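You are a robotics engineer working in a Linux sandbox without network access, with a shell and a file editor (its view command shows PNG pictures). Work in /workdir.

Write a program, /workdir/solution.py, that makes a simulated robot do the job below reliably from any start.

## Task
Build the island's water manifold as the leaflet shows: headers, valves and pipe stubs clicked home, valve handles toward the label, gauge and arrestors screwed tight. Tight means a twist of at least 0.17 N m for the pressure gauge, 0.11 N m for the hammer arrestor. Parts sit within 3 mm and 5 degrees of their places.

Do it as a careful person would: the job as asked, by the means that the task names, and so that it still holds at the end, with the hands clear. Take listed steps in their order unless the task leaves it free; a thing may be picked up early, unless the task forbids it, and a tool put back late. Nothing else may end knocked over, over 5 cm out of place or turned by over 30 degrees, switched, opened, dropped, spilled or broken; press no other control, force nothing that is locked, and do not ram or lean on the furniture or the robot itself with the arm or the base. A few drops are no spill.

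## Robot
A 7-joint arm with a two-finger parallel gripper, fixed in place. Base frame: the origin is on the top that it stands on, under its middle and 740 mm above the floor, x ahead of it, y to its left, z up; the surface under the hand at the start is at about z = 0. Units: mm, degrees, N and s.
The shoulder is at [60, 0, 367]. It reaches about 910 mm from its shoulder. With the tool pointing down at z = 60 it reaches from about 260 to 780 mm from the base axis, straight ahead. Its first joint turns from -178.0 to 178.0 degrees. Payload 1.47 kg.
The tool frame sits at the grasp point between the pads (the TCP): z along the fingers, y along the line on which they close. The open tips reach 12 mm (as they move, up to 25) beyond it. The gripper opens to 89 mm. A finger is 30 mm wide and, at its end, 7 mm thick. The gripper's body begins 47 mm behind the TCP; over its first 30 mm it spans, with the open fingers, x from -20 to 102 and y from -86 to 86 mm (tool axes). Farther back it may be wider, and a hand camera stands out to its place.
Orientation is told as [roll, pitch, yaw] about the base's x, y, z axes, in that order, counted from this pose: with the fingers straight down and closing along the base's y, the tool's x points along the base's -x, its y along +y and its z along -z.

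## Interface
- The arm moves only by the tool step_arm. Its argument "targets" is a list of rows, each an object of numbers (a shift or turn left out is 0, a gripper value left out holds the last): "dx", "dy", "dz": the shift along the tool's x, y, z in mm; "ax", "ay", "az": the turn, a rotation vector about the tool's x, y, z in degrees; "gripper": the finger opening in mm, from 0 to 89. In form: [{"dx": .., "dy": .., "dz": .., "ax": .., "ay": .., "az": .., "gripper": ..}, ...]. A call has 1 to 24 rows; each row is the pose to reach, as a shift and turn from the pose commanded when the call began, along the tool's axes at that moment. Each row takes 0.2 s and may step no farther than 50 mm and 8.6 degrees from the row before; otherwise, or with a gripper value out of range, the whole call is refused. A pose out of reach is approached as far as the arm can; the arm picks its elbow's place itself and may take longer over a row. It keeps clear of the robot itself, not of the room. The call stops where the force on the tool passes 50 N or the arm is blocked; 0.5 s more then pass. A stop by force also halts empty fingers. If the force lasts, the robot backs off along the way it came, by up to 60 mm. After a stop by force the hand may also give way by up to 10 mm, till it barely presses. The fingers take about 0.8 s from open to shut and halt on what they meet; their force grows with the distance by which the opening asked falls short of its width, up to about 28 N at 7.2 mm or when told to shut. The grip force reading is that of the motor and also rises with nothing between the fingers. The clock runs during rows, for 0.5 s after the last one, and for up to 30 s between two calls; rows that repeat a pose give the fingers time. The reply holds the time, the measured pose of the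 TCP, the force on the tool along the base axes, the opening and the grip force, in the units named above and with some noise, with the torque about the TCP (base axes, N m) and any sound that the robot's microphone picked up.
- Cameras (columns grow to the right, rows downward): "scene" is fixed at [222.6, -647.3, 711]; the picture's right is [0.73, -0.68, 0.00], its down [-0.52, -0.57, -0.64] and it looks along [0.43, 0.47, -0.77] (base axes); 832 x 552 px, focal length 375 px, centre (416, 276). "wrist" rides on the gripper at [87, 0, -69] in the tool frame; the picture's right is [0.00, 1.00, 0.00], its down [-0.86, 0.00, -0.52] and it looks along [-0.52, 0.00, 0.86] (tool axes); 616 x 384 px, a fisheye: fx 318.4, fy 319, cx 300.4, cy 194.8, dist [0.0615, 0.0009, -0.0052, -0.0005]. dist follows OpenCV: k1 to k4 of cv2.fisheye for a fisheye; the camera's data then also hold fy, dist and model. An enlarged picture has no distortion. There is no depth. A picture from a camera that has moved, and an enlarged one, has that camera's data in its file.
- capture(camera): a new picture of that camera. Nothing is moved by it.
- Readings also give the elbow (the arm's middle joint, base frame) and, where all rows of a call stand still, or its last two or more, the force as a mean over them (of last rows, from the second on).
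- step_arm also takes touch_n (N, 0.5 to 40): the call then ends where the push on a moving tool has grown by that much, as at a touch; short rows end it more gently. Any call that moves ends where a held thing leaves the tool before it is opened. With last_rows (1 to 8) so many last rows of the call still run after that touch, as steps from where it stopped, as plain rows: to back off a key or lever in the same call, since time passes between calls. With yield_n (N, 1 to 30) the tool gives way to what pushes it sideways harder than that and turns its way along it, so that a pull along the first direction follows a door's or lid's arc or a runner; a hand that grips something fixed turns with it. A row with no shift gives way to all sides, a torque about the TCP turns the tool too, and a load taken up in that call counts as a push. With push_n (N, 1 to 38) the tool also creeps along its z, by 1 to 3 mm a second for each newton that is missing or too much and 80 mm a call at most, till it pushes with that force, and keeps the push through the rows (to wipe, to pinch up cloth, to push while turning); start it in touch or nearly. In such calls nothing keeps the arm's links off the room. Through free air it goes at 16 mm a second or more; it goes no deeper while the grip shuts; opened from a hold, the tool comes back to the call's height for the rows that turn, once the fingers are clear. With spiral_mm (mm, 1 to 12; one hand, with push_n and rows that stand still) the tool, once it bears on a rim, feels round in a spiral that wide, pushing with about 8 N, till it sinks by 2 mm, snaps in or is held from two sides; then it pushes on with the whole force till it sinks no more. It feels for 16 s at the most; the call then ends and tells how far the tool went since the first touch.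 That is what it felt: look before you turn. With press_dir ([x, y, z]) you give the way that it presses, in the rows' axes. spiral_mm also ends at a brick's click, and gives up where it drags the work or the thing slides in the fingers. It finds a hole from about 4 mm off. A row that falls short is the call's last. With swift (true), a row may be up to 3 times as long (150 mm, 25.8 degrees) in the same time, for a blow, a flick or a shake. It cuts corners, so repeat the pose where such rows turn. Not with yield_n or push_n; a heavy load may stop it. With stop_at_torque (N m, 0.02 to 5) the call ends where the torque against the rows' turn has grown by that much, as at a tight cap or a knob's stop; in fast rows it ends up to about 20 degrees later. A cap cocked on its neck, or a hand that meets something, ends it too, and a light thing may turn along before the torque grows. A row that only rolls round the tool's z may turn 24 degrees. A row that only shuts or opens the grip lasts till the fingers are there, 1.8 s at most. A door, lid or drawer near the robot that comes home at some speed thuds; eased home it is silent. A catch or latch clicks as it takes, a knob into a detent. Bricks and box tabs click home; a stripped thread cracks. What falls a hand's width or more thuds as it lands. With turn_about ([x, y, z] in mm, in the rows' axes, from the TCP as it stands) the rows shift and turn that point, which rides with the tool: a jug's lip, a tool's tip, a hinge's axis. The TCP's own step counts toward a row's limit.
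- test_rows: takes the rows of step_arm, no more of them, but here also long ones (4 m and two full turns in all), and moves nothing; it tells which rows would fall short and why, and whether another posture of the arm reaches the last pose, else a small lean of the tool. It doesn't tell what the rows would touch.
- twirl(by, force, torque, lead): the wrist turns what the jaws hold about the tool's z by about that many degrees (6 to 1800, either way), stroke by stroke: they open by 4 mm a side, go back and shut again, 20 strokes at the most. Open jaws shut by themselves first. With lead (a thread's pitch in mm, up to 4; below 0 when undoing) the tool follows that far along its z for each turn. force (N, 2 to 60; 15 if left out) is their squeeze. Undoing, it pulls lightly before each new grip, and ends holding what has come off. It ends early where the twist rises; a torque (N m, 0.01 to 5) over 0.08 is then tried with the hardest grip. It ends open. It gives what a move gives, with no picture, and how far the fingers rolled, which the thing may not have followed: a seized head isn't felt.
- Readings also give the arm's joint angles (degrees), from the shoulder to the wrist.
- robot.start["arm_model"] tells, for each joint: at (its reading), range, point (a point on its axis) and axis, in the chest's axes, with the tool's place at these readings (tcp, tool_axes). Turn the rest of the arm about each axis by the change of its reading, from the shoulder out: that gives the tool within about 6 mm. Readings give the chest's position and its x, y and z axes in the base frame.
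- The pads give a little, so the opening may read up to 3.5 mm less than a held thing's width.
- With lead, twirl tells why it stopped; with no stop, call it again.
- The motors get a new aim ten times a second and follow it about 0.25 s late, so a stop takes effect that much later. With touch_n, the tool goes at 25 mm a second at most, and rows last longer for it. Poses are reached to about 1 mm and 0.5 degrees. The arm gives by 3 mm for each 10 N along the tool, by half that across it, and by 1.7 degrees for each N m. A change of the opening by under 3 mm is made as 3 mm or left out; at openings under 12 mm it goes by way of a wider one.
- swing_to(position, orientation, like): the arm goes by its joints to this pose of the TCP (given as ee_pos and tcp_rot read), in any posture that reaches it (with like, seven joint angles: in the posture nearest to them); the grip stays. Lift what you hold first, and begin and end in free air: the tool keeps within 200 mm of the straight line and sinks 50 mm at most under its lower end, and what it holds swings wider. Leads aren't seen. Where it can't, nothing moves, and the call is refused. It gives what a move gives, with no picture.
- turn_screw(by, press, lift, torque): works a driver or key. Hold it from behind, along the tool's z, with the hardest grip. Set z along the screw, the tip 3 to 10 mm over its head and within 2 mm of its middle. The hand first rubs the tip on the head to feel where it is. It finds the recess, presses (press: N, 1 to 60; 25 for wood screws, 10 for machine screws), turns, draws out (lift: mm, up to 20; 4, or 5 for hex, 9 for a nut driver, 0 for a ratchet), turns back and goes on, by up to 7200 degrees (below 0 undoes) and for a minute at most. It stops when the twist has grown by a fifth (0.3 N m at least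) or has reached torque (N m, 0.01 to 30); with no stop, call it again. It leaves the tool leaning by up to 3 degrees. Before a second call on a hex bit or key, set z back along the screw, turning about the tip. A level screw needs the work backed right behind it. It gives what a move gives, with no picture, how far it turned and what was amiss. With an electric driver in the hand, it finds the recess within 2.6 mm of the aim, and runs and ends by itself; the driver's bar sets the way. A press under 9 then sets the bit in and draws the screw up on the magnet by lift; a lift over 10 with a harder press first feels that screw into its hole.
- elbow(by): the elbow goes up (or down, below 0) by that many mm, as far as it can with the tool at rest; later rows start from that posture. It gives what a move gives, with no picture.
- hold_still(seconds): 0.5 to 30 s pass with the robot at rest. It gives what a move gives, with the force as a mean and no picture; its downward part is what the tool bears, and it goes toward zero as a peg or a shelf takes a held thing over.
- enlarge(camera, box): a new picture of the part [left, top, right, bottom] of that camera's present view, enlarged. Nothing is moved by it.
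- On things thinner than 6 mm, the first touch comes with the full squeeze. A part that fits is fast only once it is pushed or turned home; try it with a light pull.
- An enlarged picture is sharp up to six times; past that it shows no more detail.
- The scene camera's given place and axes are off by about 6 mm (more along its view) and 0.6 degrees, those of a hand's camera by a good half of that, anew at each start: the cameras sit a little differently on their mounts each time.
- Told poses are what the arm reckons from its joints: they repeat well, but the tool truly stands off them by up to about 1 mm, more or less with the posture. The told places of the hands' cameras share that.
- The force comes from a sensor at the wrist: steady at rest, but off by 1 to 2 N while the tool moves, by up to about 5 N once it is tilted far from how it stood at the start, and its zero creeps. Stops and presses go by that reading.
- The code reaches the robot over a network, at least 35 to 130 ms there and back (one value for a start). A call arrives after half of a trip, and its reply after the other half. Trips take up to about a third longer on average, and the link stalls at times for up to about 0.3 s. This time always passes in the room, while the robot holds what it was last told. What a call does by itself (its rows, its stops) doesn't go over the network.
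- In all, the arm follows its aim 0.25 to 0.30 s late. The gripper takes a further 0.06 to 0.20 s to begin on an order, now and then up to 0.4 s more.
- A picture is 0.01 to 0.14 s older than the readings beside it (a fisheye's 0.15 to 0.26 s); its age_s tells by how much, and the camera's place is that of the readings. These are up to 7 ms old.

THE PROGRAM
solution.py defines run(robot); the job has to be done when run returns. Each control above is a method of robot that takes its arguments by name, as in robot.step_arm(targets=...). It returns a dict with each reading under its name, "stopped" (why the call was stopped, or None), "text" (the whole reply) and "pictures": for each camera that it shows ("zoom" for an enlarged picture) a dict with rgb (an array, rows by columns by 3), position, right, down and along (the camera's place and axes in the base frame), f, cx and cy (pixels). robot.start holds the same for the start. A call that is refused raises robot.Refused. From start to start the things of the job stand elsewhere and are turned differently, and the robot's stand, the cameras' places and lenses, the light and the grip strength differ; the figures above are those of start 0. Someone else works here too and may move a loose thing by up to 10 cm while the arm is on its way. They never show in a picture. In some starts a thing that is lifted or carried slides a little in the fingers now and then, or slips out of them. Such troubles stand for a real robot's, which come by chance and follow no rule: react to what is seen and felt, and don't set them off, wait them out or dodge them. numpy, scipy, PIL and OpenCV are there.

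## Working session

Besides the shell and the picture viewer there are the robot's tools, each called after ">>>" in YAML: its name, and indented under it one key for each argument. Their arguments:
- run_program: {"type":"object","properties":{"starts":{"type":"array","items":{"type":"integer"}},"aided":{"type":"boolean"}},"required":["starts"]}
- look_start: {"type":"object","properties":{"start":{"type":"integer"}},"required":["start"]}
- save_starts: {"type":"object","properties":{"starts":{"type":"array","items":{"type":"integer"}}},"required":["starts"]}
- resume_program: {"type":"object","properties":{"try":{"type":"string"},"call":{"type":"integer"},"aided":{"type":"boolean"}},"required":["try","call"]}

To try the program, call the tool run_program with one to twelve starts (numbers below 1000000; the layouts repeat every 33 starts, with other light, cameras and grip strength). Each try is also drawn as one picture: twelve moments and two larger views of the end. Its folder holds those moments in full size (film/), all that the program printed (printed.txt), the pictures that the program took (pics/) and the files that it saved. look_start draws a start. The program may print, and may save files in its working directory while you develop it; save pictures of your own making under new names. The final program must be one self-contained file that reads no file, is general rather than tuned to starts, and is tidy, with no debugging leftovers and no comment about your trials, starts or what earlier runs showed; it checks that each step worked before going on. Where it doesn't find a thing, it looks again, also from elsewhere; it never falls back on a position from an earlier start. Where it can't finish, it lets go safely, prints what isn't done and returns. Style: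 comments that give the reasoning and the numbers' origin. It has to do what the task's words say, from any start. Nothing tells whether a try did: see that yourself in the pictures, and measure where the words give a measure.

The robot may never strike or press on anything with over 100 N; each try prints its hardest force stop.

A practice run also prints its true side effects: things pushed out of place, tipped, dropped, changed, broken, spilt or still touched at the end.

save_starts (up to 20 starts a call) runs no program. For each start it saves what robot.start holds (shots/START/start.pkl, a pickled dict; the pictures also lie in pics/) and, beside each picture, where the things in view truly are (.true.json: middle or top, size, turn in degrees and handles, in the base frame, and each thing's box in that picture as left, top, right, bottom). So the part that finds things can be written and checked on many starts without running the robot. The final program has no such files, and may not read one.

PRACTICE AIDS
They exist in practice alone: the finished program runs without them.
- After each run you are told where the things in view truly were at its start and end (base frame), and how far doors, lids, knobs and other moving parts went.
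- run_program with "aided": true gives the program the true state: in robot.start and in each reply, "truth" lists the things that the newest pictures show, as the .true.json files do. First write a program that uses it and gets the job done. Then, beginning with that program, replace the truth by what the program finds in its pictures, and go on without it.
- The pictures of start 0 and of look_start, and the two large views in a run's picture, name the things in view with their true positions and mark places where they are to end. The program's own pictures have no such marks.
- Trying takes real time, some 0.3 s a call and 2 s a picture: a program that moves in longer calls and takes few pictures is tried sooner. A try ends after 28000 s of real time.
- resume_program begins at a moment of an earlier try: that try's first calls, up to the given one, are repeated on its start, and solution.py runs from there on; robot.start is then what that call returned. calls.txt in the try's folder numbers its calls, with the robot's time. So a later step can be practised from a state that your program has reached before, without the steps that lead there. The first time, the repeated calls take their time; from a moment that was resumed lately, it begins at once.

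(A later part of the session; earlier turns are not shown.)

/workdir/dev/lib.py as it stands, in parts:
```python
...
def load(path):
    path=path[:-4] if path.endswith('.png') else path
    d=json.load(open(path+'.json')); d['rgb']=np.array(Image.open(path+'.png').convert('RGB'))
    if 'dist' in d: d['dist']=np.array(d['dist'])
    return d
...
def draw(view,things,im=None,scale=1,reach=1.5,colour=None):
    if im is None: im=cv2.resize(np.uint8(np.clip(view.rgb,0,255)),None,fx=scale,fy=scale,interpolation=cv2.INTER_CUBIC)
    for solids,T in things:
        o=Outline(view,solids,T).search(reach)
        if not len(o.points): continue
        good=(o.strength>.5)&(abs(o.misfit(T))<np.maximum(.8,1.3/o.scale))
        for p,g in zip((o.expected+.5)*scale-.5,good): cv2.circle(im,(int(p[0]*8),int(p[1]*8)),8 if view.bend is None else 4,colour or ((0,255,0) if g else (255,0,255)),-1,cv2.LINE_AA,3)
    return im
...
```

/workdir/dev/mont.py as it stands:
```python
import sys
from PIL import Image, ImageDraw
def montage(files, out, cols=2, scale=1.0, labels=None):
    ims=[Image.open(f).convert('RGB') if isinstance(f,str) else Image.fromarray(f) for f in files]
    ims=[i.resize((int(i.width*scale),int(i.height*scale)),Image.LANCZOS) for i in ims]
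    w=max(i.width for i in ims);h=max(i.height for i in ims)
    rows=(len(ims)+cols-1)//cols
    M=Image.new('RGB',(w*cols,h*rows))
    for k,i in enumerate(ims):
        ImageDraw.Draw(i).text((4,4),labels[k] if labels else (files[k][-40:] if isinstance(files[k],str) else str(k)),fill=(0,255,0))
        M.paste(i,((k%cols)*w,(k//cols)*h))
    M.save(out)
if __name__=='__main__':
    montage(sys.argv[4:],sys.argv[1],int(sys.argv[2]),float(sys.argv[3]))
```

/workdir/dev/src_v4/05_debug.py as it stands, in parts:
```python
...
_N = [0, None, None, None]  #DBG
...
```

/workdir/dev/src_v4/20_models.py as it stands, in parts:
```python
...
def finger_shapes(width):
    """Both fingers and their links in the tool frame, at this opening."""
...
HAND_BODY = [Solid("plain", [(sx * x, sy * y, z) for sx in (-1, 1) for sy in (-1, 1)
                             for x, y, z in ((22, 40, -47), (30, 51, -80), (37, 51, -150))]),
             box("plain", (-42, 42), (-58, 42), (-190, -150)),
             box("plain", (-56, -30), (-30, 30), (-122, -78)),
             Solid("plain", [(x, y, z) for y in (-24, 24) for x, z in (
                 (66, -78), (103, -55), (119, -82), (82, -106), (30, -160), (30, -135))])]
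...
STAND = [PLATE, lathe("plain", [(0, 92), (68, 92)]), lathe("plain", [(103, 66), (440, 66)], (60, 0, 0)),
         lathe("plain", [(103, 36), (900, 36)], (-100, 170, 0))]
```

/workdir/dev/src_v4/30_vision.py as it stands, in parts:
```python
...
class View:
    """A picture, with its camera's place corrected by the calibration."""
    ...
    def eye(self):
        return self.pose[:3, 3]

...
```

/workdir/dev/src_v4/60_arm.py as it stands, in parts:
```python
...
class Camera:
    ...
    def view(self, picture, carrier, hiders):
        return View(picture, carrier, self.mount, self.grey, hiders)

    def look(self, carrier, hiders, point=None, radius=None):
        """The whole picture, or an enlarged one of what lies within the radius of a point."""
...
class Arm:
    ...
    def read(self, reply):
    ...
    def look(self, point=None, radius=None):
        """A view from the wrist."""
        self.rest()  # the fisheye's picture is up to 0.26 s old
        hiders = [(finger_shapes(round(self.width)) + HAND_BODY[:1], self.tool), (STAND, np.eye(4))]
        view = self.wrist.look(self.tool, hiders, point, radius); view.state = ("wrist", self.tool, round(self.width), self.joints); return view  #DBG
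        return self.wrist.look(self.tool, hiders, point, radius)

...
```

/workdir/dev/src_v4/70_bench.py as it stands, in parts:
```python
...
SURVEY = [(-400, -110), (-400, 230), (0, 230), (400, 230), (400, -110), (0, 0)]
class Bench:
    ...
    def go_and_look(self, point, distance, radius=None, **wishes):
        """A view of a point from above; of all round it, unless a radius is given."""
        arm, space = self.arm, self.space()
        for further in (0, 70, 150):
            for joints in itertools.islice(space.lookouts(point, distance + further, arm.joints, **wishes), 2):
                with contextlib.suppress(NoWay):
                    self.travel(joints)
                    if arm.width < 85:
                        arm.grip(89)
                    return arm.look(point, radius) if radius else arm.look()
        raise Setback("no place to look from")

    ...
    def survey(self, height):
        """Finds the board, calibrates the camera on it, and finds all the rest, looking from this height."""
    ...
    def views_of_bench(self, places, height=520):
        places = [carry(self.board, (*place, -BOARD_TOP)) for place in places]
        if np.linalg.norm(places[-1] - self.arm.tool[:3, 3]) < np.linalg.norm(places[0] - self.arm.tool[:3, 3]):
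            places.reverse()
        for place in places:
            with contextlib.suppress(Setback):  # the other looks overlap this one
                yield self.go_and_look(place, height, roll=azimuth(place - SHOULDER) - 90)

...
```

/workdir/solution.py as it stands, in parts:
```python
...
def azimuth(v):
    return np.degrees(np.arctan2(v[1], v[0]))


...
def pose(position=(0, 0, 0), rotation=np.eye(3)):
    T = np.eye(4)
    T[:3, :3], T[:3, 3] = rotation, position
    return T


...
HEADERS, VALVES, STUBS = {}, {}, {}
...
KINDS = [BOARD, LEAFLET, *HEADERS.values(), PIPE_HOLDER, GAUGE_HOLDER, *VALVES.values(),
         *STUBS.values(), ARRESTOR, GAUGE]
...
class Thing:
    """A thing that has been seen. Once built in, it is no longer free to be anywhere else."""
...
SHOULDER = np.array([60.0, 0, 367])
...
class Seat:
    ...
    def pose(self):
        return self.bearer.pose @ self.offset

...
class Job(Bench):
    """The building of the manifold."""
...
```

```bash
cd /workdir && cat src/50_planning.py
```

```text
# ---------------------------------------------------------------------------------------------
# Planning
# ---------------------------------------------------------------------------------------------

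LIFT = 70  # straight moves to and from a thing are this long
SIDE_LIMIT = 700  # the bench ends 600 mm each side of the board; a wall and a next bench follow
DEAD_END = 20  # a cost above that of any transfer that leads to the goal
STAND_POINTS = np.vstack([solid.surface(9) for solid in STAND])
# The arm as balls that enclose it in the fixed camera's pictures: (frame of forward(), centre, radius).
ARM_BALLS = [(1, (0, 0, 0), 72), (1, (-70, 0, 70), 60), (1, (-77, 0, 150), 55), (1, (-77, 0, 230), 55),
             (2, (0, 0, 0), 62), (2, (-76, 0, 0), 58), (2, (-76, 0, 45), 46)]
# The two ends of the shoulder's housing, and how near to them the robot lets the last five balls come.
HOUSING, HOUSING_ROOM = np.array([(0, 80, 0), (0, -65, 0)]), np.array([128, 128, 128, 82, 82])


@functools.cache
def hand_points(width, coarse=False):
    """Points on the fingers, and on the rest of the hand, in the tool frame."""
    shapes = finger_shapes(width)
    return (np.vstack([solid.surface(9 if coarse else 3) for solid in shapes[:4]]),
            np.vstack([solid.surface(18 if coarse else 9) for solid in shapes[4:] + HAND_BODY]))


@functools.cache
def own_tree(kind):
    return cKDTree(kind.points)


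def leaves_room(thing, stance):
    """Whether the hand is clear of the thing's other parts, at this stance and on its way there."""
    for out in (0, 10, 20, 30, 40):
        own = inverse(thing.pose) @ shifted(stance.tool, stance.way * out)
        for points, room in zip(hand_points(stance.opening), (1.5, 5)):
            if own_tree(thing.kind).query(carry(own, points), distance_upper_bound=room)[0].min() < room:
                return False
    return True


class Stance:
    """A pose of the tool at a thing, with the opening, the way out and the posture at its end."""

    def __init__(self, tool, opening, way, joints, cost):
        self.tool, self.opening, self.way, self.joints, self.cost = tool, opening, way, joints, cost

    @property
    def above(self):
        return shifted(self.tool, self.way * LIFT)


class Space:
    """What the robot has to keep clear of: the things, its own stand, the bench and the sides."""

    def __init__(self, things, floor=0):
        self.things, self.floor = things, floor
        self.board = next((thing.pose for thing in things if thing.kind is BOARD), None)
        self.tree = cKDTree(np.vstack([STAND_POINTS] + [thing.points for thing in things]))
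        self.known = {}

    def gaps(self, points, limit):
        """Each point's distance from all but the bench, up to the limit."""
        gaps = np.minimum(self.tree.query(points, distance_upper_bound=limit)[0], limit)
        if self.board is not None:
            gaps = np.minimum(gaps, SIDE_LIMIT - np.abs((points - self.board[:3, 3]) @ self.board[:3, 0]))
        return gaps

    def arm_gaps(self, joints, held):
        """For rows of joint angles: the arm's distance from all else, and from these points of the hand."""
        frames = forward(joints)
        centres = np.stack([frames[k, :, :3, :3] @ centre + frames[k, :, :3, 3] for k, centre, _ in ARM_BALLS], 1)
        radii = np.array([radius for _, _, radius in ARM_BALLS])
        gaps = (np.minimum(self.gaps(centres, 130), centres[..., 2] - self.floor) - radii).min(1)
        upper_arm = SHOULDER + np.linspace(0, 1, 5)[:, None] * (frames[1, :, None, :3, 3] - SHOULDER)
        links = np.concatenate([upper_arm, centres[:, 1:4]], 1) - frames[0, :, None, :3, 3]
        own = cKDTree(held).query(links @ frames[0, :, :3, :3])[0].min(1) - 58
        ends = SHOULDER + HOUSING @ about(2, -np.radians(np.atleast_2d(joints)[:, 0]))
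        housing = np.linalg.norm(centres[:, None, 2:] - ends[:, :, None], axis=3) - HOUSING_ROOM
        return np.min([gaps, own, housing.min((1, 2))], axis=0)

    def efforts(self, joints, width):
        """For rows of joint angles: the cost of their strain and of lack of room; inf if they won't do."""
        gaps = self.arm_gaps(joints, hand_points(width, True)[1]) if len(joints) else np.zeros(0)
        return np.where(allowed(joints) & (gaps > 5), strain(joints) + 2 * ramp(gaps, 30, 5) ** 2, np.inf)

    def way_in(self, options, efforts, above, width):
        """Of postures at a thing, the cheapest that follows on from one at the pose above. Its cost and that one."""
        higher = postures(above) if np.isfinite(efforts).any() else []
        if len(higher):
            apart = np.abs(higher[:, None] - options).max(2)
            costs = np.maximum(self.efforts(higher, width), efforts[apart.argmin(1)]) + apart.min(1) / 100
            costs[apart.min(1) > 45] = np.inf
            return costs.min(), higher[costs.argmin()]
        return np.inf, None

    def hand_cost(self, T, width, way):
        """0 where the hand has ample room all the way out from this pose, inf where it has none.

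        Poses are reached to 1 mm, so the fingers need 1.5 mm; the body, which is modelled roughly, needs 5.
        """
        fingers, body = (carry(T, points) for points in hand_points(width))
        if fingers[:, 2].min() < 1.2 or body[:, 2].min() < 6:
            return np.inf
        finger_gap, body_gap = 4.5, 16
        for out in (0, 12, 30, 50, LIFT):
            finger_gap = min(finger_gap, self.gaps(fingers + out * way, finger_gap).min())
            body_gap = min(body_gap, self.gaps(body + out * way, body_gap).min())
            if finger_gap < 1.5 or body_gap < 5:
                return np.inf
        return 2 * ramp(finger_gap, 4.5, 1.5) ** 2 + 2 * ramp(body_gap, 16, 5) ** 2

    def stance(self, T, width):
        """How the hand can close on, or let go of, something this wide at T; None if it can't."""
        key = (width, T.round(1).tobytes())
            self.known[key] = None
            way = unit(Z - T[:3, 1] * T[2, 1])  # as near to straight up as the fingers allow
            tight, wide = round(width + 6), min(round(width + 11), 89)  # a thing's place is good to 2 mm
            # Wide fingers forgive more, but only the tight ones show that nothing else lies between.
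            if self.hand_cost(T, tight, way) < np.inf:
                cost, opening = min((self.hand_cost(T, wide, way), wide), (self.hand_cost(T, tight, way), tight))
                options = postures(T)
                effort, joints = self.way_in(options, self.efforts(options, opening), shifted(T, way * LIFT), opening)
                if effort < np.inf:
                    self.known[key] = Stance(T, opening, way, joints, cost + effort)

    def put(self, grasp, goals, joints=None):
        """The best (cost, goal, stance) for a thing in this grasp, of (cost, pose) goals; or None."""
        best = None
        for cost, goal in sorted(goals, key=lambda entry: entry[0]):
            if best and cost >= best[0] - 0.3:
                break
            T = goal @ grasp.pose
            stance = self.stance(T, grasp.width) if T[2, 2] < -0.25 else None
            if stance:
                # Turning the wrist over needs a high, wide swing, which is best done empty-handed.
                swing = 0 if joints is None else np.abs(stance.joints - joints)[2:6].max() / 120
                if not best or cost + stance.cost + swing < best[0]:
                    best = (cost + stance.cost + swing, goal, stance)
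        return best

    def transfer(self, thing, goals, first=False):
        """The best (cost, grasp, stance, goal) that takes a thing to a goal in one go, or None."""
        best = None
        for grasp in grasps(thing):
            if best and (first or grasp.cost > best[0] - 0.5):
                break
            if not any((goal @ grasp.pose)[2, 2] < -0.25 for _, goal in goals):
                continue
            pick = self.stance(thing.pose @ grasp.pose, grasp.width)
            if pick and (not best or grasp.cost + pick.cost < best[0] - 0.3) and leaves_room(thing, pick):
                put = self.put(grasp, goals, pick.joints)
                if put and (not best or grasp.cost + pick.cost + put[0] < best[0]):
                    best = (grasp.cost + pick.cost + put[0], grasp, pick, put[1])
        return best

    def pressing(self, point, opening, tilts, mishaps):
        """The stance for the fingertips on a point, at one of these (tilt, cost) pairs; or None."""
        best, stir = (np.inf, None), np.random.default_rng(mishaps)
        for tilt, cost in tilts:
            for side, roll in itertools.product(range(0, 360 if tilt else 1, 60), range(0, 360, 30)):
                tip = pose(point) @ turn(heading(side), tilt) @ frame((0, 0, 0), -Z, heading(roll))
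                own = cost + min(mishaps, 2) * 2 * stir.random()
                stance = self.stance(tip @ pose(-Z * fingertip(opening)), opening - 6) if own < best[0] else None
                if stance and own + stance.cost < best[0]:
                    best = (own + stance.cost, stance)
        return best[1]

    def rolling(self, thing):
        """For rolling a part away from a wall along which it lies: (stance, stroke, the part's shift) or None.

        The shut fingertips bear on it with their 30 mm wide ends, along which it rolls as far as
        along the bench. They lean, so that the edge that trails stays clear over the wall.
        """
        if not thing.kind.round or abs(thing.pose[2, 2]) > 0.2:
            return None
        across, radius = unit(np.cross(thing.pose[:3, 2], Z)), HOLDS[thing.kind.name][0] / 2
        free = [way for way in (across, -across)
                if all(self.gaps(thing.points + way * far, 2).min() == 2 for far in (9, 18))]
        if len(free) != 1:
            return None
        away, best = free[0], (np.inf, None)
        for tilt, trailing, flip in itertools.product((6, 20), (25, 16, 10, 6), (1, -1)):
            lean = turn(np.cross(Z, away), tilt)[:3, :3]
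            ahead, up, length = lean @ away, lean @ Z, min(trailing - 3, 20)
            T = frame(thing.place + up * (radius + fingertip(0)) + ahead * (15 - trailing), -up, flip * ahead)
            stances = [self.stance(shifted(T, (away + ahead) * rolled), -6) for rolled in (0, length)]
            if all(stances):
                cost = max(stance.cost for stance in stances) + tilt / 20 - length / 4
                if cost < best[0]:
                    best = (cost, (stances[0], (away + ahead) * length, away * length))
        return best[1]

    def stroke(self, T, width):
        """For screwing in what the tool holds at T: (start pose, posture above it, angle) or None."""
        opening = round(width + 10)
        turned = {spin: T @ turn(Z, spin) for spin in range(0, 360, 15)}
        costs = {spin: self.hand_cost(turned[spin], opening, Z) for spin in turned}
        best = None
        for first, angle in itertools.product(turned, (150, 120, 90, 60, 30)):
            cost = max(costs[(first + spin) % 360] for spin in range(0, angle + 1, 15)) + (150 - angle) / 40
            if cost >= (best[0] if best else np.inf):
                continue
            options = postures(turned[first])
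            efforts = np.max([self.efforts(options + np.eye(7)[6] * angle * share, opening)
                              for share in (0, 0.5, 1)], axis=0)
            effort, above = self.way_in(options, efforts, shifted(turned[first], Z * 45), opening)
            if cost + effort < (best[0] if best else np.inf):
                best = (cost + effort, turned[first], above, angle)
        return best and best[1:]

    def swivel(self, thing, angle, closing=None):
        """For turning a built-in part about z, with the fingers closing along this line if any: the stance, or None."""
        best = (np.inf, None)
        for grasp in grasps(thing):
            if grasp.cost > best[0] - 0.5:
                break
            if closing is not None and abs((thing.pose @ grasp.pose)[:3, 1] @ closing) < 0.9:
                continue
            stances = []
            for spin in np.linspace(0, angle, int(abs(angle) / 8) + 2):
                stances.append(self.stance(turn(Z, spin, thing.place) @ thing.pose @ grasp.pose, grasp.width))
                if not stances[-1] or np.abs(stances[-1].joints - stances[0].joints).max() > 60 + abs(angle):
                    break
            else:
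                cost = grasp.cost + max(stance.cost for stance in stances)
                if cost < best[0] and leaves_room(thing, stances[0]):
                    best = (cost, stances[0])
        return best[1]

    def free_spots(self, near):
        """The six best places on the bench to set something down: roomy, in easy reach, near."""
        grid = np.stack(np.meshgrid(np.arange(-470, 471, 30), np.arange(-240, 301, 30), [0]), -1)
        spots = carry(self.board, grid.reshape(-1, 3)) * (1, 1, 0)
        room = cKDTree(self.tree.data[:, :2]).query(spots[:, :2])[0]
        # 440 mm from the shoulder is about the middle of the arm's reach with the fingers down.
        reach = np.linalg.norm((spots - SHOULDER)[:, :2], axis=1)
        worth = (np.minimum(room, 160) - np.maximum(np.abs(reach - 440) - 100, 0)
                 - 0.05 * np.linalg.norm(spots - near, axis=1))
        chosen = []
        for _ in range(6):
            chosen.append(spots[worth.argmax()])
            worth[np.linalg.norm(spots - chosen[-1], axis=1) < 110] = -np.inf
        return chosen

    def perches(self, kind, spot):
        """The poses in which a thing has room to be set down at a spot."""
        poses = [pose(spot) @ turn(Z, yaw) @ rest for rest in kind.perches for yaw in range(0, 360, 30)]
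        return [T for T in poses if self.gaps(carry(T, kind.points), 25).min() == 25]

    def layover(self, thing, goals):
        """The best transfer to a spot on the bench, from which the thing can go on to the goals.

        Returns it with the (cost, pose) pairs of that spot, or None. Where no spot leads on, the
        cost is over DEAD_END and the choice is left to chance: another one may lead on from there.
        """
        kind, best, stir = thing.kind, None, np.random.default_rng(thing.mishaps)
        for spot in self.free_spots(thing.place):
            places = []
            for T in self.perches(kind, spot):
                onward = self.transfer(Thing(kind, T), goals, first=True) if goals else (0,)
                places.append((onward[0] if onward else DEAD_END + 5 * stir.random(), T))
                if onward and kind.name == "header" and T[2, 2] > 0.9:
                    # Let go short of upright, it drops onto its feet; it would stay leaning at 37 degrees.
                    for lean in (-22, -14, 14, 22):
                        leaning = kind.resting(pose(rotation=T[:3, :3]) @ turn(X, lean))
                        places.append((onward[0] + abs(lean) / 20, pose(spot) @ leaning))
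            plan = self.transfer(thing, places)
            if plan and (not best or plan[0] < best[0][0]):
                best = plan, places
            if best and best[0][0] < 7:
                break
        return best

    def way_out(self, thing, tool, width):
        """The shifts that bring a held thing out from under the plate, if it lies there."""
        points = thing.points

        def gap(shifts):
            return min(PLATE.outside(points + shift).min() for shift in shifts)

        upward = np.outer(range(0, 105, 15), Z)
        if gap(upward) >= 3:
            return []
        least = min(3, gap([0]) - 0.5)  # a thing that leans on the plate must only come no closer
        hand = carry(tool, np.vstack(hand_points(round(width), True)))
        options = []
        for lift, length, bearing in itertools.product((26, 12, 2), (25, 50, 90, 140), range(0, 360, 30)):
            slide = Z * lift + heading(bearing) * length
            if gap(upward + slide - heading(bearing) * 8) < 3 or gap(np.linspace(Z * lift, slide, 12)) < least:
                continue
            path = [slide - heading(bearing) * length * share for share in (0.7, 0.35, 0)]
            if min(self.gaps(hand + shift, 5).min() for shift in path) == 5 and len(postures(shifted(tool, slide))):
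                brushed = sum((self.gaps(points + shift, 3) < 3).sum() for shift in path)
                options.append((length + 5 * brushed - lift, lift, tuple(slide)))
        return [Z * min(options)[1], np.array(min(options)[2])] if options else None

    def route(self, start, end, width, load):
        """Joint angles to pass through from start to end, with these points of a held thing."""
        held = np.vstack(hand_points(round(width), True) + (load,))

        def gaps(joints):
            tools = forward(joints)[0]
            points = held @ tools[:, :3, :3].transpose(0, 2, 1) + tools[:, None, :3, 3]
            hand = np.minimum(self.gaps(points, 40), points[..., 2] - self.floor).min(1)
            return np.minimum(hand, self.arm_gaps(joints, held) + 15)

        @functools.cache
        def risk(a, b):
            steps = np.linspace(a, b, int(np.abs(np.subtract(a, b)).max() / 3) + 2)
            # A swing is fast and blind. It keeps 12 mm clear, and less only near an end that has less.
            from_ends = np.linalg.norm(forward(steps)[0, :, None, :3, 3] - forward([start, end])[0, :, :3, 3], axis=2)
            room, least = gaps(steps), np.minimum(12, (at_ends + 0.03 * from_ends).min(1))
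            return 60 * (ramp(room, 40, 10) ** 2).sum() if (room > least).all() else np.inf

        def length(path):
            return np.abs(np.diff(path, axis=0)).max(1).sum() + 20 * len(path)

        def cost(path):
            return length(path) + sum(risk(tuple(a), tuple(b)) for a, b in itertools.pairwise(path))

        def ways_up(joints):
            """From a posture: as it is, or straight up; and from there with the elbow drawn high."""
            ways = [[joints]]
            for height in (70, 150, 240):
                above = nearest_posture(shifted(forward(joints)[0, 0], Z * height), ways[-1][-1], 20)
                if above is not None:
                    above[1] = max(above[1], -32)
                    ways += [ways[-1] + [above]] if allowed(above[None])[0] else []
            for way, share in itertools.product(ways[::2], (0.4, 1)):
                high = way[-1].copy()
                high[[1, 3]] += share * ((np.clip(high[1], -30, -15), 105) - high[[1, 3]])
                high[5] -= (high - way[-1])[[1, 3]].sum() * np.cos(np.radians(high[4]))
                ways += [way + [high]] if allowed(high[None])[0] else []
            return ways

        def detour(trees):
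            """Grows the clear ways from both ends by random hops, till two of them meet."""
            stir = np.random.default_rng(len(self.tree.data))
            for count in range(600):
                grown, other = trees[count % 2], trees[1 - count % 2]
                aim = stir.normal(start + stir.random() * (end - start), 30)
                way = min(grown, key=lambda way: np.linalg.norm(way[-1] - aim))
                tip = way[-1] + (aim - way[-1]) * min(1, stir.uniform(4, 30) / np.abs(aim - way[-1]).max())
                if allowed(tip[None])[0] and cost([way[-1], tip]) < np.inf:
                    grown.append(way + [tip])
                    back = min(other, key=lambda way: np.linalg.norm(way[-1] - tip))
                    if cost([tip, back[-1]]) < np.inf:
                        return (grown[-1] + back[::-1])[::-1 if count % 2 else 1]
            return None

        at_ends = gaps(np.array([start, end])) - 3
        outs, backs, chosen = ways_up(start), ways_up(end), None
        for path in sorted((out + back[::-1] for out in outs for back in backs), key=length):
            best = cost(chosen) if chosen else np.inf
            if length(path) > best:
                break
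            if cost(path) < best:
                chosen = path
        if not chosen: note("  detour", start, end, at_ends)  #DBG
        chosen = chosen or detour([[way for way in ways if len(way) == 1 or cost(way) < np.inf]
                                   for ways in (outs, backs)])
        return chosen and chosen[1:]

    def lookouts(self, point, distance, joints, bearing=None, roll=None):
        """Postures, the best first, from which the wrist camera sees the point: from above, or from this bearing."""
        hiders = [(STAND, np.eye(4))] + [thing.body for thing in self.things if thing.kind is LEAFLET]
        options = []
        for slant, side in [(0, 0)] + list(itertools.product((18, 35), range(0, 360, 45))):
            back = Z * np.cos(np.radians(slant)) + heading(side) * np.sin(np.radians(slant))
            wanted = Z if bearing is None else unit(Z + 0.55 * heading(bearing))
            eye = point + back * distance
            if first_hit(hiders, eye, -back[None])[0][0] < distance - 20:
                continue
            for turned in range(0, 360, 45):
                T = frame(eye, -back, heading(turned)) @ inverse(CAMERA)
                found = postures(T, np.arange(-168.0, 169, 4))
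                if len(found):
                    # A wrist that is turned over is slow to get out of, and no look is worth that.
                    costs = strain(found) + np.abs(found - joints).max(1) / 150 + 4 * ramp(found[:, 5], 0, -30)
                    twist = 0 if roll is None else angle_between(heading(turned), heading(roll)) / 30
                    options.append((costs.min() + angle_between(back, wanted) / 12 + twist, found[costs.argmin()]))
        hand = np.vstack([points for width in (20, 55, 89) for points in hand_points(width, True)])  # it opens there
        for _, option in sorted(options, key=lambda entry: entry[0]):
            points = carry(forward(option)[0, 0], hand)
            hand_gap = min(self.gaps(points, 30).min(), points[:, 2].min() - self.floor)
            if hand_gap > 25 and self.arm_gaps(option, hand)[0] > 15:
                yield option
```

```bash
cd /workdir && sed -n 70,200p dev/lib.py; cat dev/replay7.py; sed -n 1,75p src/60_arm.py; ls runs/060_start144477 runs/068_start628051 | head -30
```

```text
        d=json.load(open(f'/workdir/shots/{s%33}/pics/000_{c}.true.json'))
        for t in d['things']: out[(t['name'],tuple(t['centre']))]=t
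    return list(out.values())
def survey_pics(run): return [load(f) for f in sorted(glob.glob(f'/workdir/runs/{run}/pics/*_wrist.png'))[1:7]]
MOUNT=pose([87,0,-69],np.c_[[0,1,0],[-.856,0,-.517],[-.517,0,.856]])
def mkview(p,mount=np.eye(4),grey=np.ones(3),w=88,tool=None):
    if tool is None:
        told=pose(p['position'],Rotation.from_matrix(np.c_[p['right'],p['down'],p['along']]).as_matrix()); tool=told@inverse(MOUNT)
    return View(p,tool,mount,grey,[(finger_shapes(w),tool),(STAND,np.eye(4))])
COL={'blue':(60,110,255),'red':(230,40,40),'copper':(200,110,60),'brass':(220,190,60),'wood':(190,160,110),'white':(240,240,240),'black':(20,20,20),'plain':(150,150,150)}
def topdown(things,extra=(),x=(-150,850),y=(-900,800),sc=0.45,title=''):
    im=np.full((int((x[1]-x[0])*sc),int((y[1]-y[0])*sc),3),100,np.uint8)
    S=[(s.colour,carry(T,s.corners)) for solids,T in [t.body for t in things]+[(STAND[:3],np.eye(4))]+list(extra) for s in solids]
    for c,P in sorted(S,key=lambda e:e[1][:,2].max()):
        h=cv2.convexHull(np.int32(np.c_[(y[1]-P[:,1]),(x[1]-P[:,0])]*sc*16)); cv2.fillConvexPoly(im,h,COL[c],cv2.LINE_AA,4)
    cv2.putText(im,title,(5,15),0,.5,(255,255,0)); return im
def rested(t):
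    if t.kind is not BOARD:
        R=max(t.kind.rests,key=lambda R:R[2,:3]@t.pose[2,:3]); a=np.argmin(abs(R[2,:3])); t.pose=pose([*t.place[:2],0])@turn(Z,azimuth(t.pose[:3,a])-azimuth(R[:3,a]))@R
    return t
def layout(r): return [rested(Thing(KINDS[i],T)) for i,T in pickle.load(open(f'/tmp/k{r}.pkl','rb'))]
def records(run):
    out=[]; f=open(f'/workdir/runs/{run}/fits.pkl','rb')
    while True:
        try: out.append(pickle.load(f))
        except EOFError: return out
@functools.cache
def _index(run): return [(p[:-5],json.load(open(p))) for p in sorted(glob.glob(f'/workdir/runs/{run}/pics/*.json')) if 'true' not in p]
def views_of(run,r):
    V=[]
    for pos,along,f,chk,carrier,(cam,tool,w,q) in r['views']:
        C=[e[0] for e in _index(run) if np.linalg.norm(np.array(e[1]['position'])-pos)<.15 and abs(e[1]['f']-f)<.2 and np.abs(np.array(e[1]['along'])-along).max()<2e-4]
        for p in C:
            d=load(p)
            if int(d['rgb'][::16,::16].sum())==chk: break
        if cam=='wrist': H=[(finger_shapes(w)+HAND_BODY[:1],tool),(STAND,np.eye(4))]
        else:
            _,fa,wr=forward(q)[:,0]; H=[(finger_shapes(w)+HAND_BODY,tool),(FOREARM_SHAPE,fa),(WRIST_SHAPE,wr),(STAND,np.eye(4))]
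        V.append(View(d,carrier,*r['cams'][cam],H)); V[-1].name=os.path.basename(p)
        if cam=='scene' and r['tag']=='hold' and r.get('drift') is not None: V[-1].pose=shifted(V[-1].pose,r['drift'])
    return V
TN={'header':'header','valve':'valve','stub':'stub','arrestor':'arrestor','gauge':'gauge'}
def true_of(r):
    k=KINDS[r['kind']]; C=[t for t in r['truth'] or [] if k.name in t['name']]
    return min(C,key=lambda t:np.linalg.norm(t['centre']-r['T'][:3,3])) if C else None
def box_middle(k,T): return carry(T,(k.corners.min(0)+k.corners.max(0))/2)
def others_of(r): return [(KINDS[i].solids,T) for i,T in r['others']]
def overlay(view,solids,T,others=(),reach=1.5):
    im=np.uint8(np.clip(view.rgb,0,255)).copy(); o=Outline(view,solids,T,others).search(reach)
    if len(o.points):
        good=(o.strength>.5)&(abs(o.misfit(T))<np.maximum(.8,1.3/o.scale))
        for p,g in zip(o.expected,good): cv2.circle(im,(int(p[0]*8),int(p[1]*8)),12 if view.bend is None else 5,(0,255,0) if g else (255,0,255),-1,cv2.LINE_AA,3)
    return im
def states(run): return sorted((float(os.path.basename(f)[6:-4]),f) for f in glob.glob(f'/workdir/runs/{run}/state_*.pkl'))
def state(run,t):
    d=pickle.load(open([f for a,f in states(run) if a<=t][-1],'rb')); things=[]
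    for i,T,b,c in d['things']: things.append(Thing(KINDS[i],T,b)); things[-1].clicked=c
    return things
from replay import *
import lib
run=sys.argv[1]; L=[]
def note(*a,**k):
    if a[0] is GAUGE: L.append((a[-1],a[2].round(),a[3][2].round(1)))
lib.note=note
P,things,mount,grey=survey_of(run)
s=int(run.split('start')[1]); T=[t['centre'] for t in truth(s) if t['name']=='pressure gauge']
g=[t for t in things if t.kind is GAUGE]; L.sort(key=lambda e:-e[0])
print(run,len(things),'err',[(t.place-T[0]).round() for t in g] if T else g and g[0].place,[(float(m),float(z)) for m,p,z in L[:3]])

# ---------------------------------------------------------------------------------------------
# Driving the arm
# ---------------------------------------------------------------------------------------------

class Setback(Exception):
    """A step has not worked; the hand is to get clear, and the step is to be tried afresh."""


class NoWay(Setback):
    """No route has been found; nothing has moved."""


class Camera:
    """A camera, with what has been learnt of its true seat on its carrier and of its colour cast."""

    def __init__(self, robot, name, carrier):
        self.robot, self.name = robot, name
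        self.mount, self.grey = np.eye(4), np.ones(3)
        self.lens = self.view(robot.start["pictures"][name], carrier, [])

    def view(self, picture, carrier, hiders):
        return View(picture, carrier, self.mount, self.grey, hiders)

    def look(self, carrier, hiders, point=None, radius=None):
        """The whole picture, or an enlarged one of what lies within the radius of a point."""
        if point is None:
            return self.view(self.robot.capture(camera=self.name)["pictures"][self.name], carrier, hiders)
        # The camera rides on its carrier, so the first picture's lens serves for any pose.
        lens, point = self.lens, carry(self.lens.carrier @ inverse(self.mount) @ inverse(carrier), point)
        half = np.clip(lens.focal[0] * np.arctan(radius / np.linalg.norm(point - lens.eye)), 40, lens.size[1] / 2)
        middle = np.clip(lens.pixels(point), half, lens.size - half)
        reply = self.robot.enlarge(camera=self.name, box=np.r_[middle - half, middle + half].astype(int).tolist())
        _N[2] = reply.get("truth")  #DBG
        return self.view(reply["pictures"]["zoom"], carrier, hiders)


class Arm:
    """The robot's controls in terms of poses, with the latest readings."""

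    def __init__(self, robot):
        self.robot, self.snaps = robot, 0
        self.read(robot.start)
        self.aim = self.tool  # the pose last commanded, from which rows count
        self.wrist = Camera(robot, "wrist", self.tool)
        self.scene = Camera(robot, "scene", pose(robot.start["pictures"]["scene"]["position"]))

    def read(self, reply):
        turned = Rotation.from_euler("xyz", reply["tcp_rot"], degrees=True).as_matrix()
        self.tool = pose(reply["ee_pos"], turned) @ FINGERS_DOWN
        self.joints = np.array(reply["joint angles"], float)
        self.force = np.array(reply.get("mean force") or reply["force"], float)
        self.torque, self.width = np.array(reply["torque"], float), reply["width"]
        self.stopped = reply.get("stopped")
        self.snaps += "snap" in str(reply.get("heard"))

    def call(self, control, aim, **arguments):
        reply = getattr(self.robot, control)(**arguments)
        self.read(reply)
        trace(self, control, arguments, reply, aim)  #DBG
        # Each landing is off by some 0.4 mm of its own. Farther off, the reading is the better guide.
        self.aim = aim if self.miss(aim) < 1.3 and not self.stopped else self.tool

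    def miss(self, T):
        """How far the tool is from T, in mm; a degree counts as 2 mm."""
        way = inverse(self.tool) @ T
        return max(np.linalg.norm(way[:3, 3]), 2 * np.linalg.norm(rotation_vector(way)))

    @property
    def empty(self):
        """Whether shut fingers hold nothing: on the thinnest part, a stub, they read 12 mm and more."""
        return self.width < 9

    def rest(self):
        self.call("hold_still", self.aim, seconds=0.5)
runs/060_start144477:
calls.txt
film.png
fits.pkl
fits.txt
log.txt
printed.txt
solution.py
state_survey.pkl
things.pkl
trace.txt

runs/068_start628051:
calls.txt
film.png
fits.pkl
fits.txt
log.txt
printed.txt
solution.py
state_1039.3.pkl
state_1079.4.pkl
state_1109.7.pkl
state_425.8.pkl
state_555.0.pkl
state_632.6.pkl
state_790.5.pkl
state_854.8.pkl
state_survey.pkl
things.pkl
```

```bash
cd /workdir && cat dev/edit.py; sed -n 185,220p src/60_arm.py; cat >> src/05_debug.py <<'E'
def keep_look(job, view, tag=""):  #DBG
    ok, png = cv2.imencode(".png", np.uint8(view.picture["rgb"]))  #DBG
    pack = lambda ts: [(KINDS.index(t.kind), t.pose, t.built, t.fallen) for t in ts]  #DBG
    pickle.dump(dict(tag=tag, t=_N[0], png=png, picture={k: v for k, v in view.picture.items() if k != "rgb"}, tool=view.carrier, width=job.arm.width, mount=job.arm.wrist.mount, grey=job.arm.wrist.grey, things=pack(job.things), phantoms=pack(job.phantoms)), open("looks.pkl", "ab"))  #DBG
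    return view  #DBG
E
python3 - <<'E'
p='/workdir/src/70_bench.py'; s=open(p).read()
s=s.replace("""                    return arm.look(point, radius) if radius else arm.look()
""","""                    if self.phantoms and not radius: return keep_look(self, arm.look())  #DBG
                    return arm.look(point, radius) if radius else arm.look()
""")
open(p,'w').write(s)
E
cat > dev/resume_pile.txt <<'E'
/workdir/runs/060_start144477/state_survey.pkl
job = Job(arm.robot); arm = job.arm
job.restock = lambda kinds: None
job.survey(520)
job.phantoms.append(Thing(HEADERS["red"], pose((300, 200, 200))))
for place in (np.array([300., 220, 0]), np.array([380., 120, 0])):
    job.go_and_look(place, 380); job.go_and_look(place, 300, bearing=azimuth(place - SHOULDER) + 100)
place = np.array([334., 175, 50])
for bearing in (30, 160, 290, None): job.go_and_look(place, 300, bearing=bearing)
list(job.views_of_bench(SURVEY))
E
cp dev/resume_pile.txt RESUME; python3 dev/build.py
```

```text
def sub(f,a,b):
    f='/workdir/src/'+f; s=open(f).read(); assert s.count(a)==1,(f,s.count(a),a); open(f,'w').write(s.replace(a,b))
def between(f,a,b,new):
    """replace from the start of a up to (not including) b"""
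    f='/workdir/src/'+f; s=open(f).read(); assert s.count(a)==1,(f,s.count(a),a); i=s.index(a); j=s.index(b,i+1) if b else len(s); open(f,'w').write(s[:i]+new+s[j:])
            else:
                self.move(T)
        if "left the tool" in str(self.stopped):
            raise Setback("the part slipped out of the fingers")
        if self.miss(T) > 25:
            raise Setback("the arm did not get where it was sent")

    def follow(self, route, holding):
        """Goes through these postures in hops that are short enough to keep to the planned path."""
        width = self.width
        for end in route:
            start = self.joints
            count = int(np.abs(end - start).max() / (35 if holding else 50)) + 1
            for joints in np.linspace(start, end, count + 1)[1:]:
                if np.abs(joints - self.joints).max() > 1.5 and joints[1] > -34:
                    self.hop(joints)
                if holding and self.width < width - 6:
                    raise Setback("the part slipped out of the fingers")

    def look(self, point=None, radius=None):
        """A view from the wrist."""
        self.rest()  # the fisheye's picture is up to 0.26 s old
        hiders = [(finger_shapes(round(self.width)) + HAND_BODY[:1], self.tool), (STAND, np.eye(4))]
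        view = self.wrist.look(self.tool, hiders, point, radius); view.state = ("wrist", self.tool, round(self.width), self.joints); return view  #DBG
        return self.wrist.look(self.tool, hiders, point, radius)

    def look_from_afar(self, point, radius):
        """A view from the fixed camera, in which the arm may be in the way."""
        _, forearm, wrist = forward(self.joints)[:, 0]
        hiders = [(finger_shapes(round(self.width)) + HAND_BODY, self.tool), (FOREARM_SHAPE, forearm),
                  (WRIST_SHAPE, wrist), (STAND, np.eye(4))]
        view = self.scene.look(self.scene.lens.carrier, hiders, point, radius); view.state = ("scene", self.tool, round(self.width), self.joints); return view  #DBG
        return self.scene.look(self.scene.lens.carrier, hiders, point, radius)
2825 lines
```

>>> resume_program:
  try: "072_start832261"
  call: 79

```text
start 832261: the program ran to its end; ended at 295 s after 99 calls; force stops 0; side effects: none; picture: runs/073_start832261/film.png
truly, at the start (base frame, mm): cold header middle [264.0, 206.0, 31.0], turned 5.0 degrees; hot header middle [281.0, 291.0, 31.0], turned -5.0 degrees; hammer arrestor middle [425.0, 334.0, 13.0], turned -109.0 degrees; hammer arrestor middle [396.0, 95.0, 13.0], turned 77.0 degrees; pressure gauge middle [315.0, 505.0, 26.0], turned -64.0 degrees; blue valve middle [136.0, -546.0, 13.0], turned -15.0 degrees; blue valve middle [350.0, -398.0, 13.0], turned -126.0 degrees; blue valve middle [86.0, -259.0, 13.0], turned 20.0 degrees; red valve middle [419.0, -90.0, 13.0], turned 31.0 degrees; red valve middle [460.0, -393.0, 13.0], turned -175.0 degrees; blue pipe stub middle [220.0, -475.0, 48.0], turned -90.0 degrees; blue pipe stub middle [320.0, -475.0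, 48.0], turned -90.0 degrees; blue pipe stub middle [420.0, -475.0, 48.0], turned -90.0 degrees; red pipe stub middle [270.0, -475.0, 48.0], turned -90.0 degrees; red pipe stub middle [370.0, -475.0, 48.0], turned -90.0 degrees; pipe holder middle [320.0, -475.0, 15.0], turned -90.0 degrees
truly, at the end (base frame, mm): cold header middle [264.0, 208.0, 31.0], turned 5.0 degrees; hot header middle [334.0, 175.0, 53.0], turned -38.0 degrees; hammer arrestor middle [425.0, 334.0, 13.0], turned -109.0 degrees; hammer arrestor middle [391.0, 79.0, 12.0], turned 9.0 degrees; pressure gauge middle [315.0, 505.0, 26.0], turned -64.0 degrees; blue valve middle [136.0, -546.0, 13.0], turned -15.0 degrees; blue valve middle [350.0, -398.0, 13.0], turned -126.0 degrees; blue valve middle [86.0, -259.0, 13.0], turned 20.0 degrees; red valve middle [419.0, -90.0, 13.0], turned 31.0 degrees; red valve middle [460.0, -393.0, 13.0], turned -175.0 degrees; blue pipe stub middle [220.0, -475.0, 48.0], turned -90.0 degrees; blue pipe stub middle [320.0, -475.0, 48.0], turned -90.0 degrees; blue pipe stub middle [420.0, -475.0, 48.0], turned -90.0 degrees; red pipe stub middle [270.0, -475.0, 48.0], turned -90.0 degrees; red pipe stub middle [370.0, -475.0, 48.0], turned -90.0 degrees; manifold leaflet middle [577.0, -112.0, 133.0], turned -90.0 degrees
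```

```bash
cd /workdir && grep -n "header\|SETBACK\|Trace\|END" runs/073_start832261/log.txt | cut -c1-150 | head -50; cat >> dev/lib.py <<'E'
def looks(run):
    out=[]; f=open(f'/workdir/runs/{run}/looks.pkl','rb')
    while True:
        try: out.append(pickle.load(f))
        except EOFError: return out
def look_view(r): return View(dict(r['picture'],rgb=cv2.imdecode(r['png'],1)),r['tool'],r['mount'],r['grey'],[(finger_shapes(round(r['width']))+HAND_BODY[:1],r['tool']),(STAND,np.eye(4))])
def unpack(ts): return [Thing(KINDS[i],T,b,f) for i,T,b,f in ts]
def sheet(ims,cols=3,out='/tmp/s.png'):
    h=max(i.shape[0] for i in ims); w=max(i.shape[1] for i in ims); M=np.zeros((h*-(-len(ims)//cols),w*cols,3),np.uint8)
    for k,i in enumerate(ims): M[k//cols*h:k//cols*h+i.shape[0],k%cols*w:k%cols*w+i.shape[1]]=i
    Image.fromarray(M).save(out)
E
cat > /tmp/a.py <<'E'
from lib import *
L=looks('073_start832261'); print(len(L),[str(t.kind) for t in unpack(L[0]['things'])])
sheet([draw(look_view(r),[t.body for t in unpack(r['things']) if t.kind.name=='header']) for r in L[:2]+L[4:6]],2)
E
dev/py /tmp/a.py
```

```text
9:blue header candidate [264.9 205.9  21. ] [-0.  0.  1.] 0.53 0.72 1.25
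10:blue header candidate [264.9 204.7  19.9] [ 0.1 -1.   0. ] 0.34 0.47 0.82
11:blue header candidate [264.8 206.4  19.9] [-0.1  1.   0. ] 0.35 0.44 0.79
12:blue header candidate [264.8 206.4  19.9] [-0.1  1.   0. ] 0.35 0.44 0.79
13:blue header candidate [284.4 208.3  19.8] [-0.1  1.   0. ] 0.29 0.35 0.64
14:blue header candidate [284.6 206.3  19.9] [ 0.1 -1.   0. ] 0.28 0.33 0.62
15:blue header candidate [298.5 188.6  19.8] [-0.5 -0.9  0. ] 0.19 0.22 0.41
16:blue header candidate [298.  189.4  21. ] [ 0. -0.  1.] 0.20 0.21 0.41
17:blue header candidate [208.1 199.   21.2] [ 0. -0.  1.] 0.18 0.27 0.44
18:found blue header 1 of 1 [265. 206.  21.]
19:red header candidate [332.3 171.4  20.9] [ 0. -0.  1.] 0.30 0.20 0.50
20:red header candidate [397.5  68.4  20.9] [0. 0. 1.] 0.11 0.22 0.33
21:red header candidate [396.5  70.9  19.7] [1.  0.3 0. ] 0.12 0.18 0.30
22:red header candidate [390.   90.6  19.7] [-1.  -0.3 -0. ] 0.09 0.21 0.30
23:red header candidate [391.7  83.2  19.7] [-0.9 -0.4 -0. ] 0.09 0.22 0.30
24:red header candidate [397.8  73.4  19.7] [ 1.   0.1 -0. ] 0.14 0.18 0.33
25:red header candidate [445.3 101.7  21.1] [0. 0. 1.] 0.25 0.18 0.43
26:red header candidate [398.2  70.8  20.9] [0. 0. 1.] 0.12 0.19 0.32
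27:red header candidate [333.5 188.3  20. ] [-0.6 -0.8 -0. ] 0.16 0.18 0.34
28:red header candidate [355.3 168.4  41.4] [-0.  0. -1.] 0.26 0.22 0.48
29:red header candidate [339.  180.2  41.5] [-0.  0. -1.] 0.27 0.28 0.55
30:red header candidate [339.1 180.1  41.5] [-0.  0. -1.] 0.26 0.28 0.55
31:red header candidate [394.9  93.7  41. ] [ 0. -0. -1.] 0.09 0.25 0.34
32:red header candidate [403.8  68.7  41. ] [ 0. -0. -1.] 0.11 0.23 0.34
33:red header candidate [405.4  55.2  40.9] [-0. -0. -1.] 0.09 0.26 0.35
34:red header candidate [395.   87.3  40.9] [ 0. -0. -1.] 0.10 0.25 0.35
35:red header candidate [427.2 113.7  40.9] [-0.  0. -1.] 0.17 0.25 0.42
36:red header candidate [263.  223.3  41.2] [ 0. -0. -1.] 0.14 0.16 0.30
37:found red header 0 of 1
88:END t 294.80 cpu 56.41 MB 522
14 ['board', 'leaflet', 'blue header', 'pipe holder', 'gauge holder', 'blue valve', 'blue valve', 'blue valve', 'red valve', 'red valve', 'blue stub', 'blue stub', 'blue stub', 'red stub', 'red stub', 'arrestor', 'arrestor', 'gauge']
```

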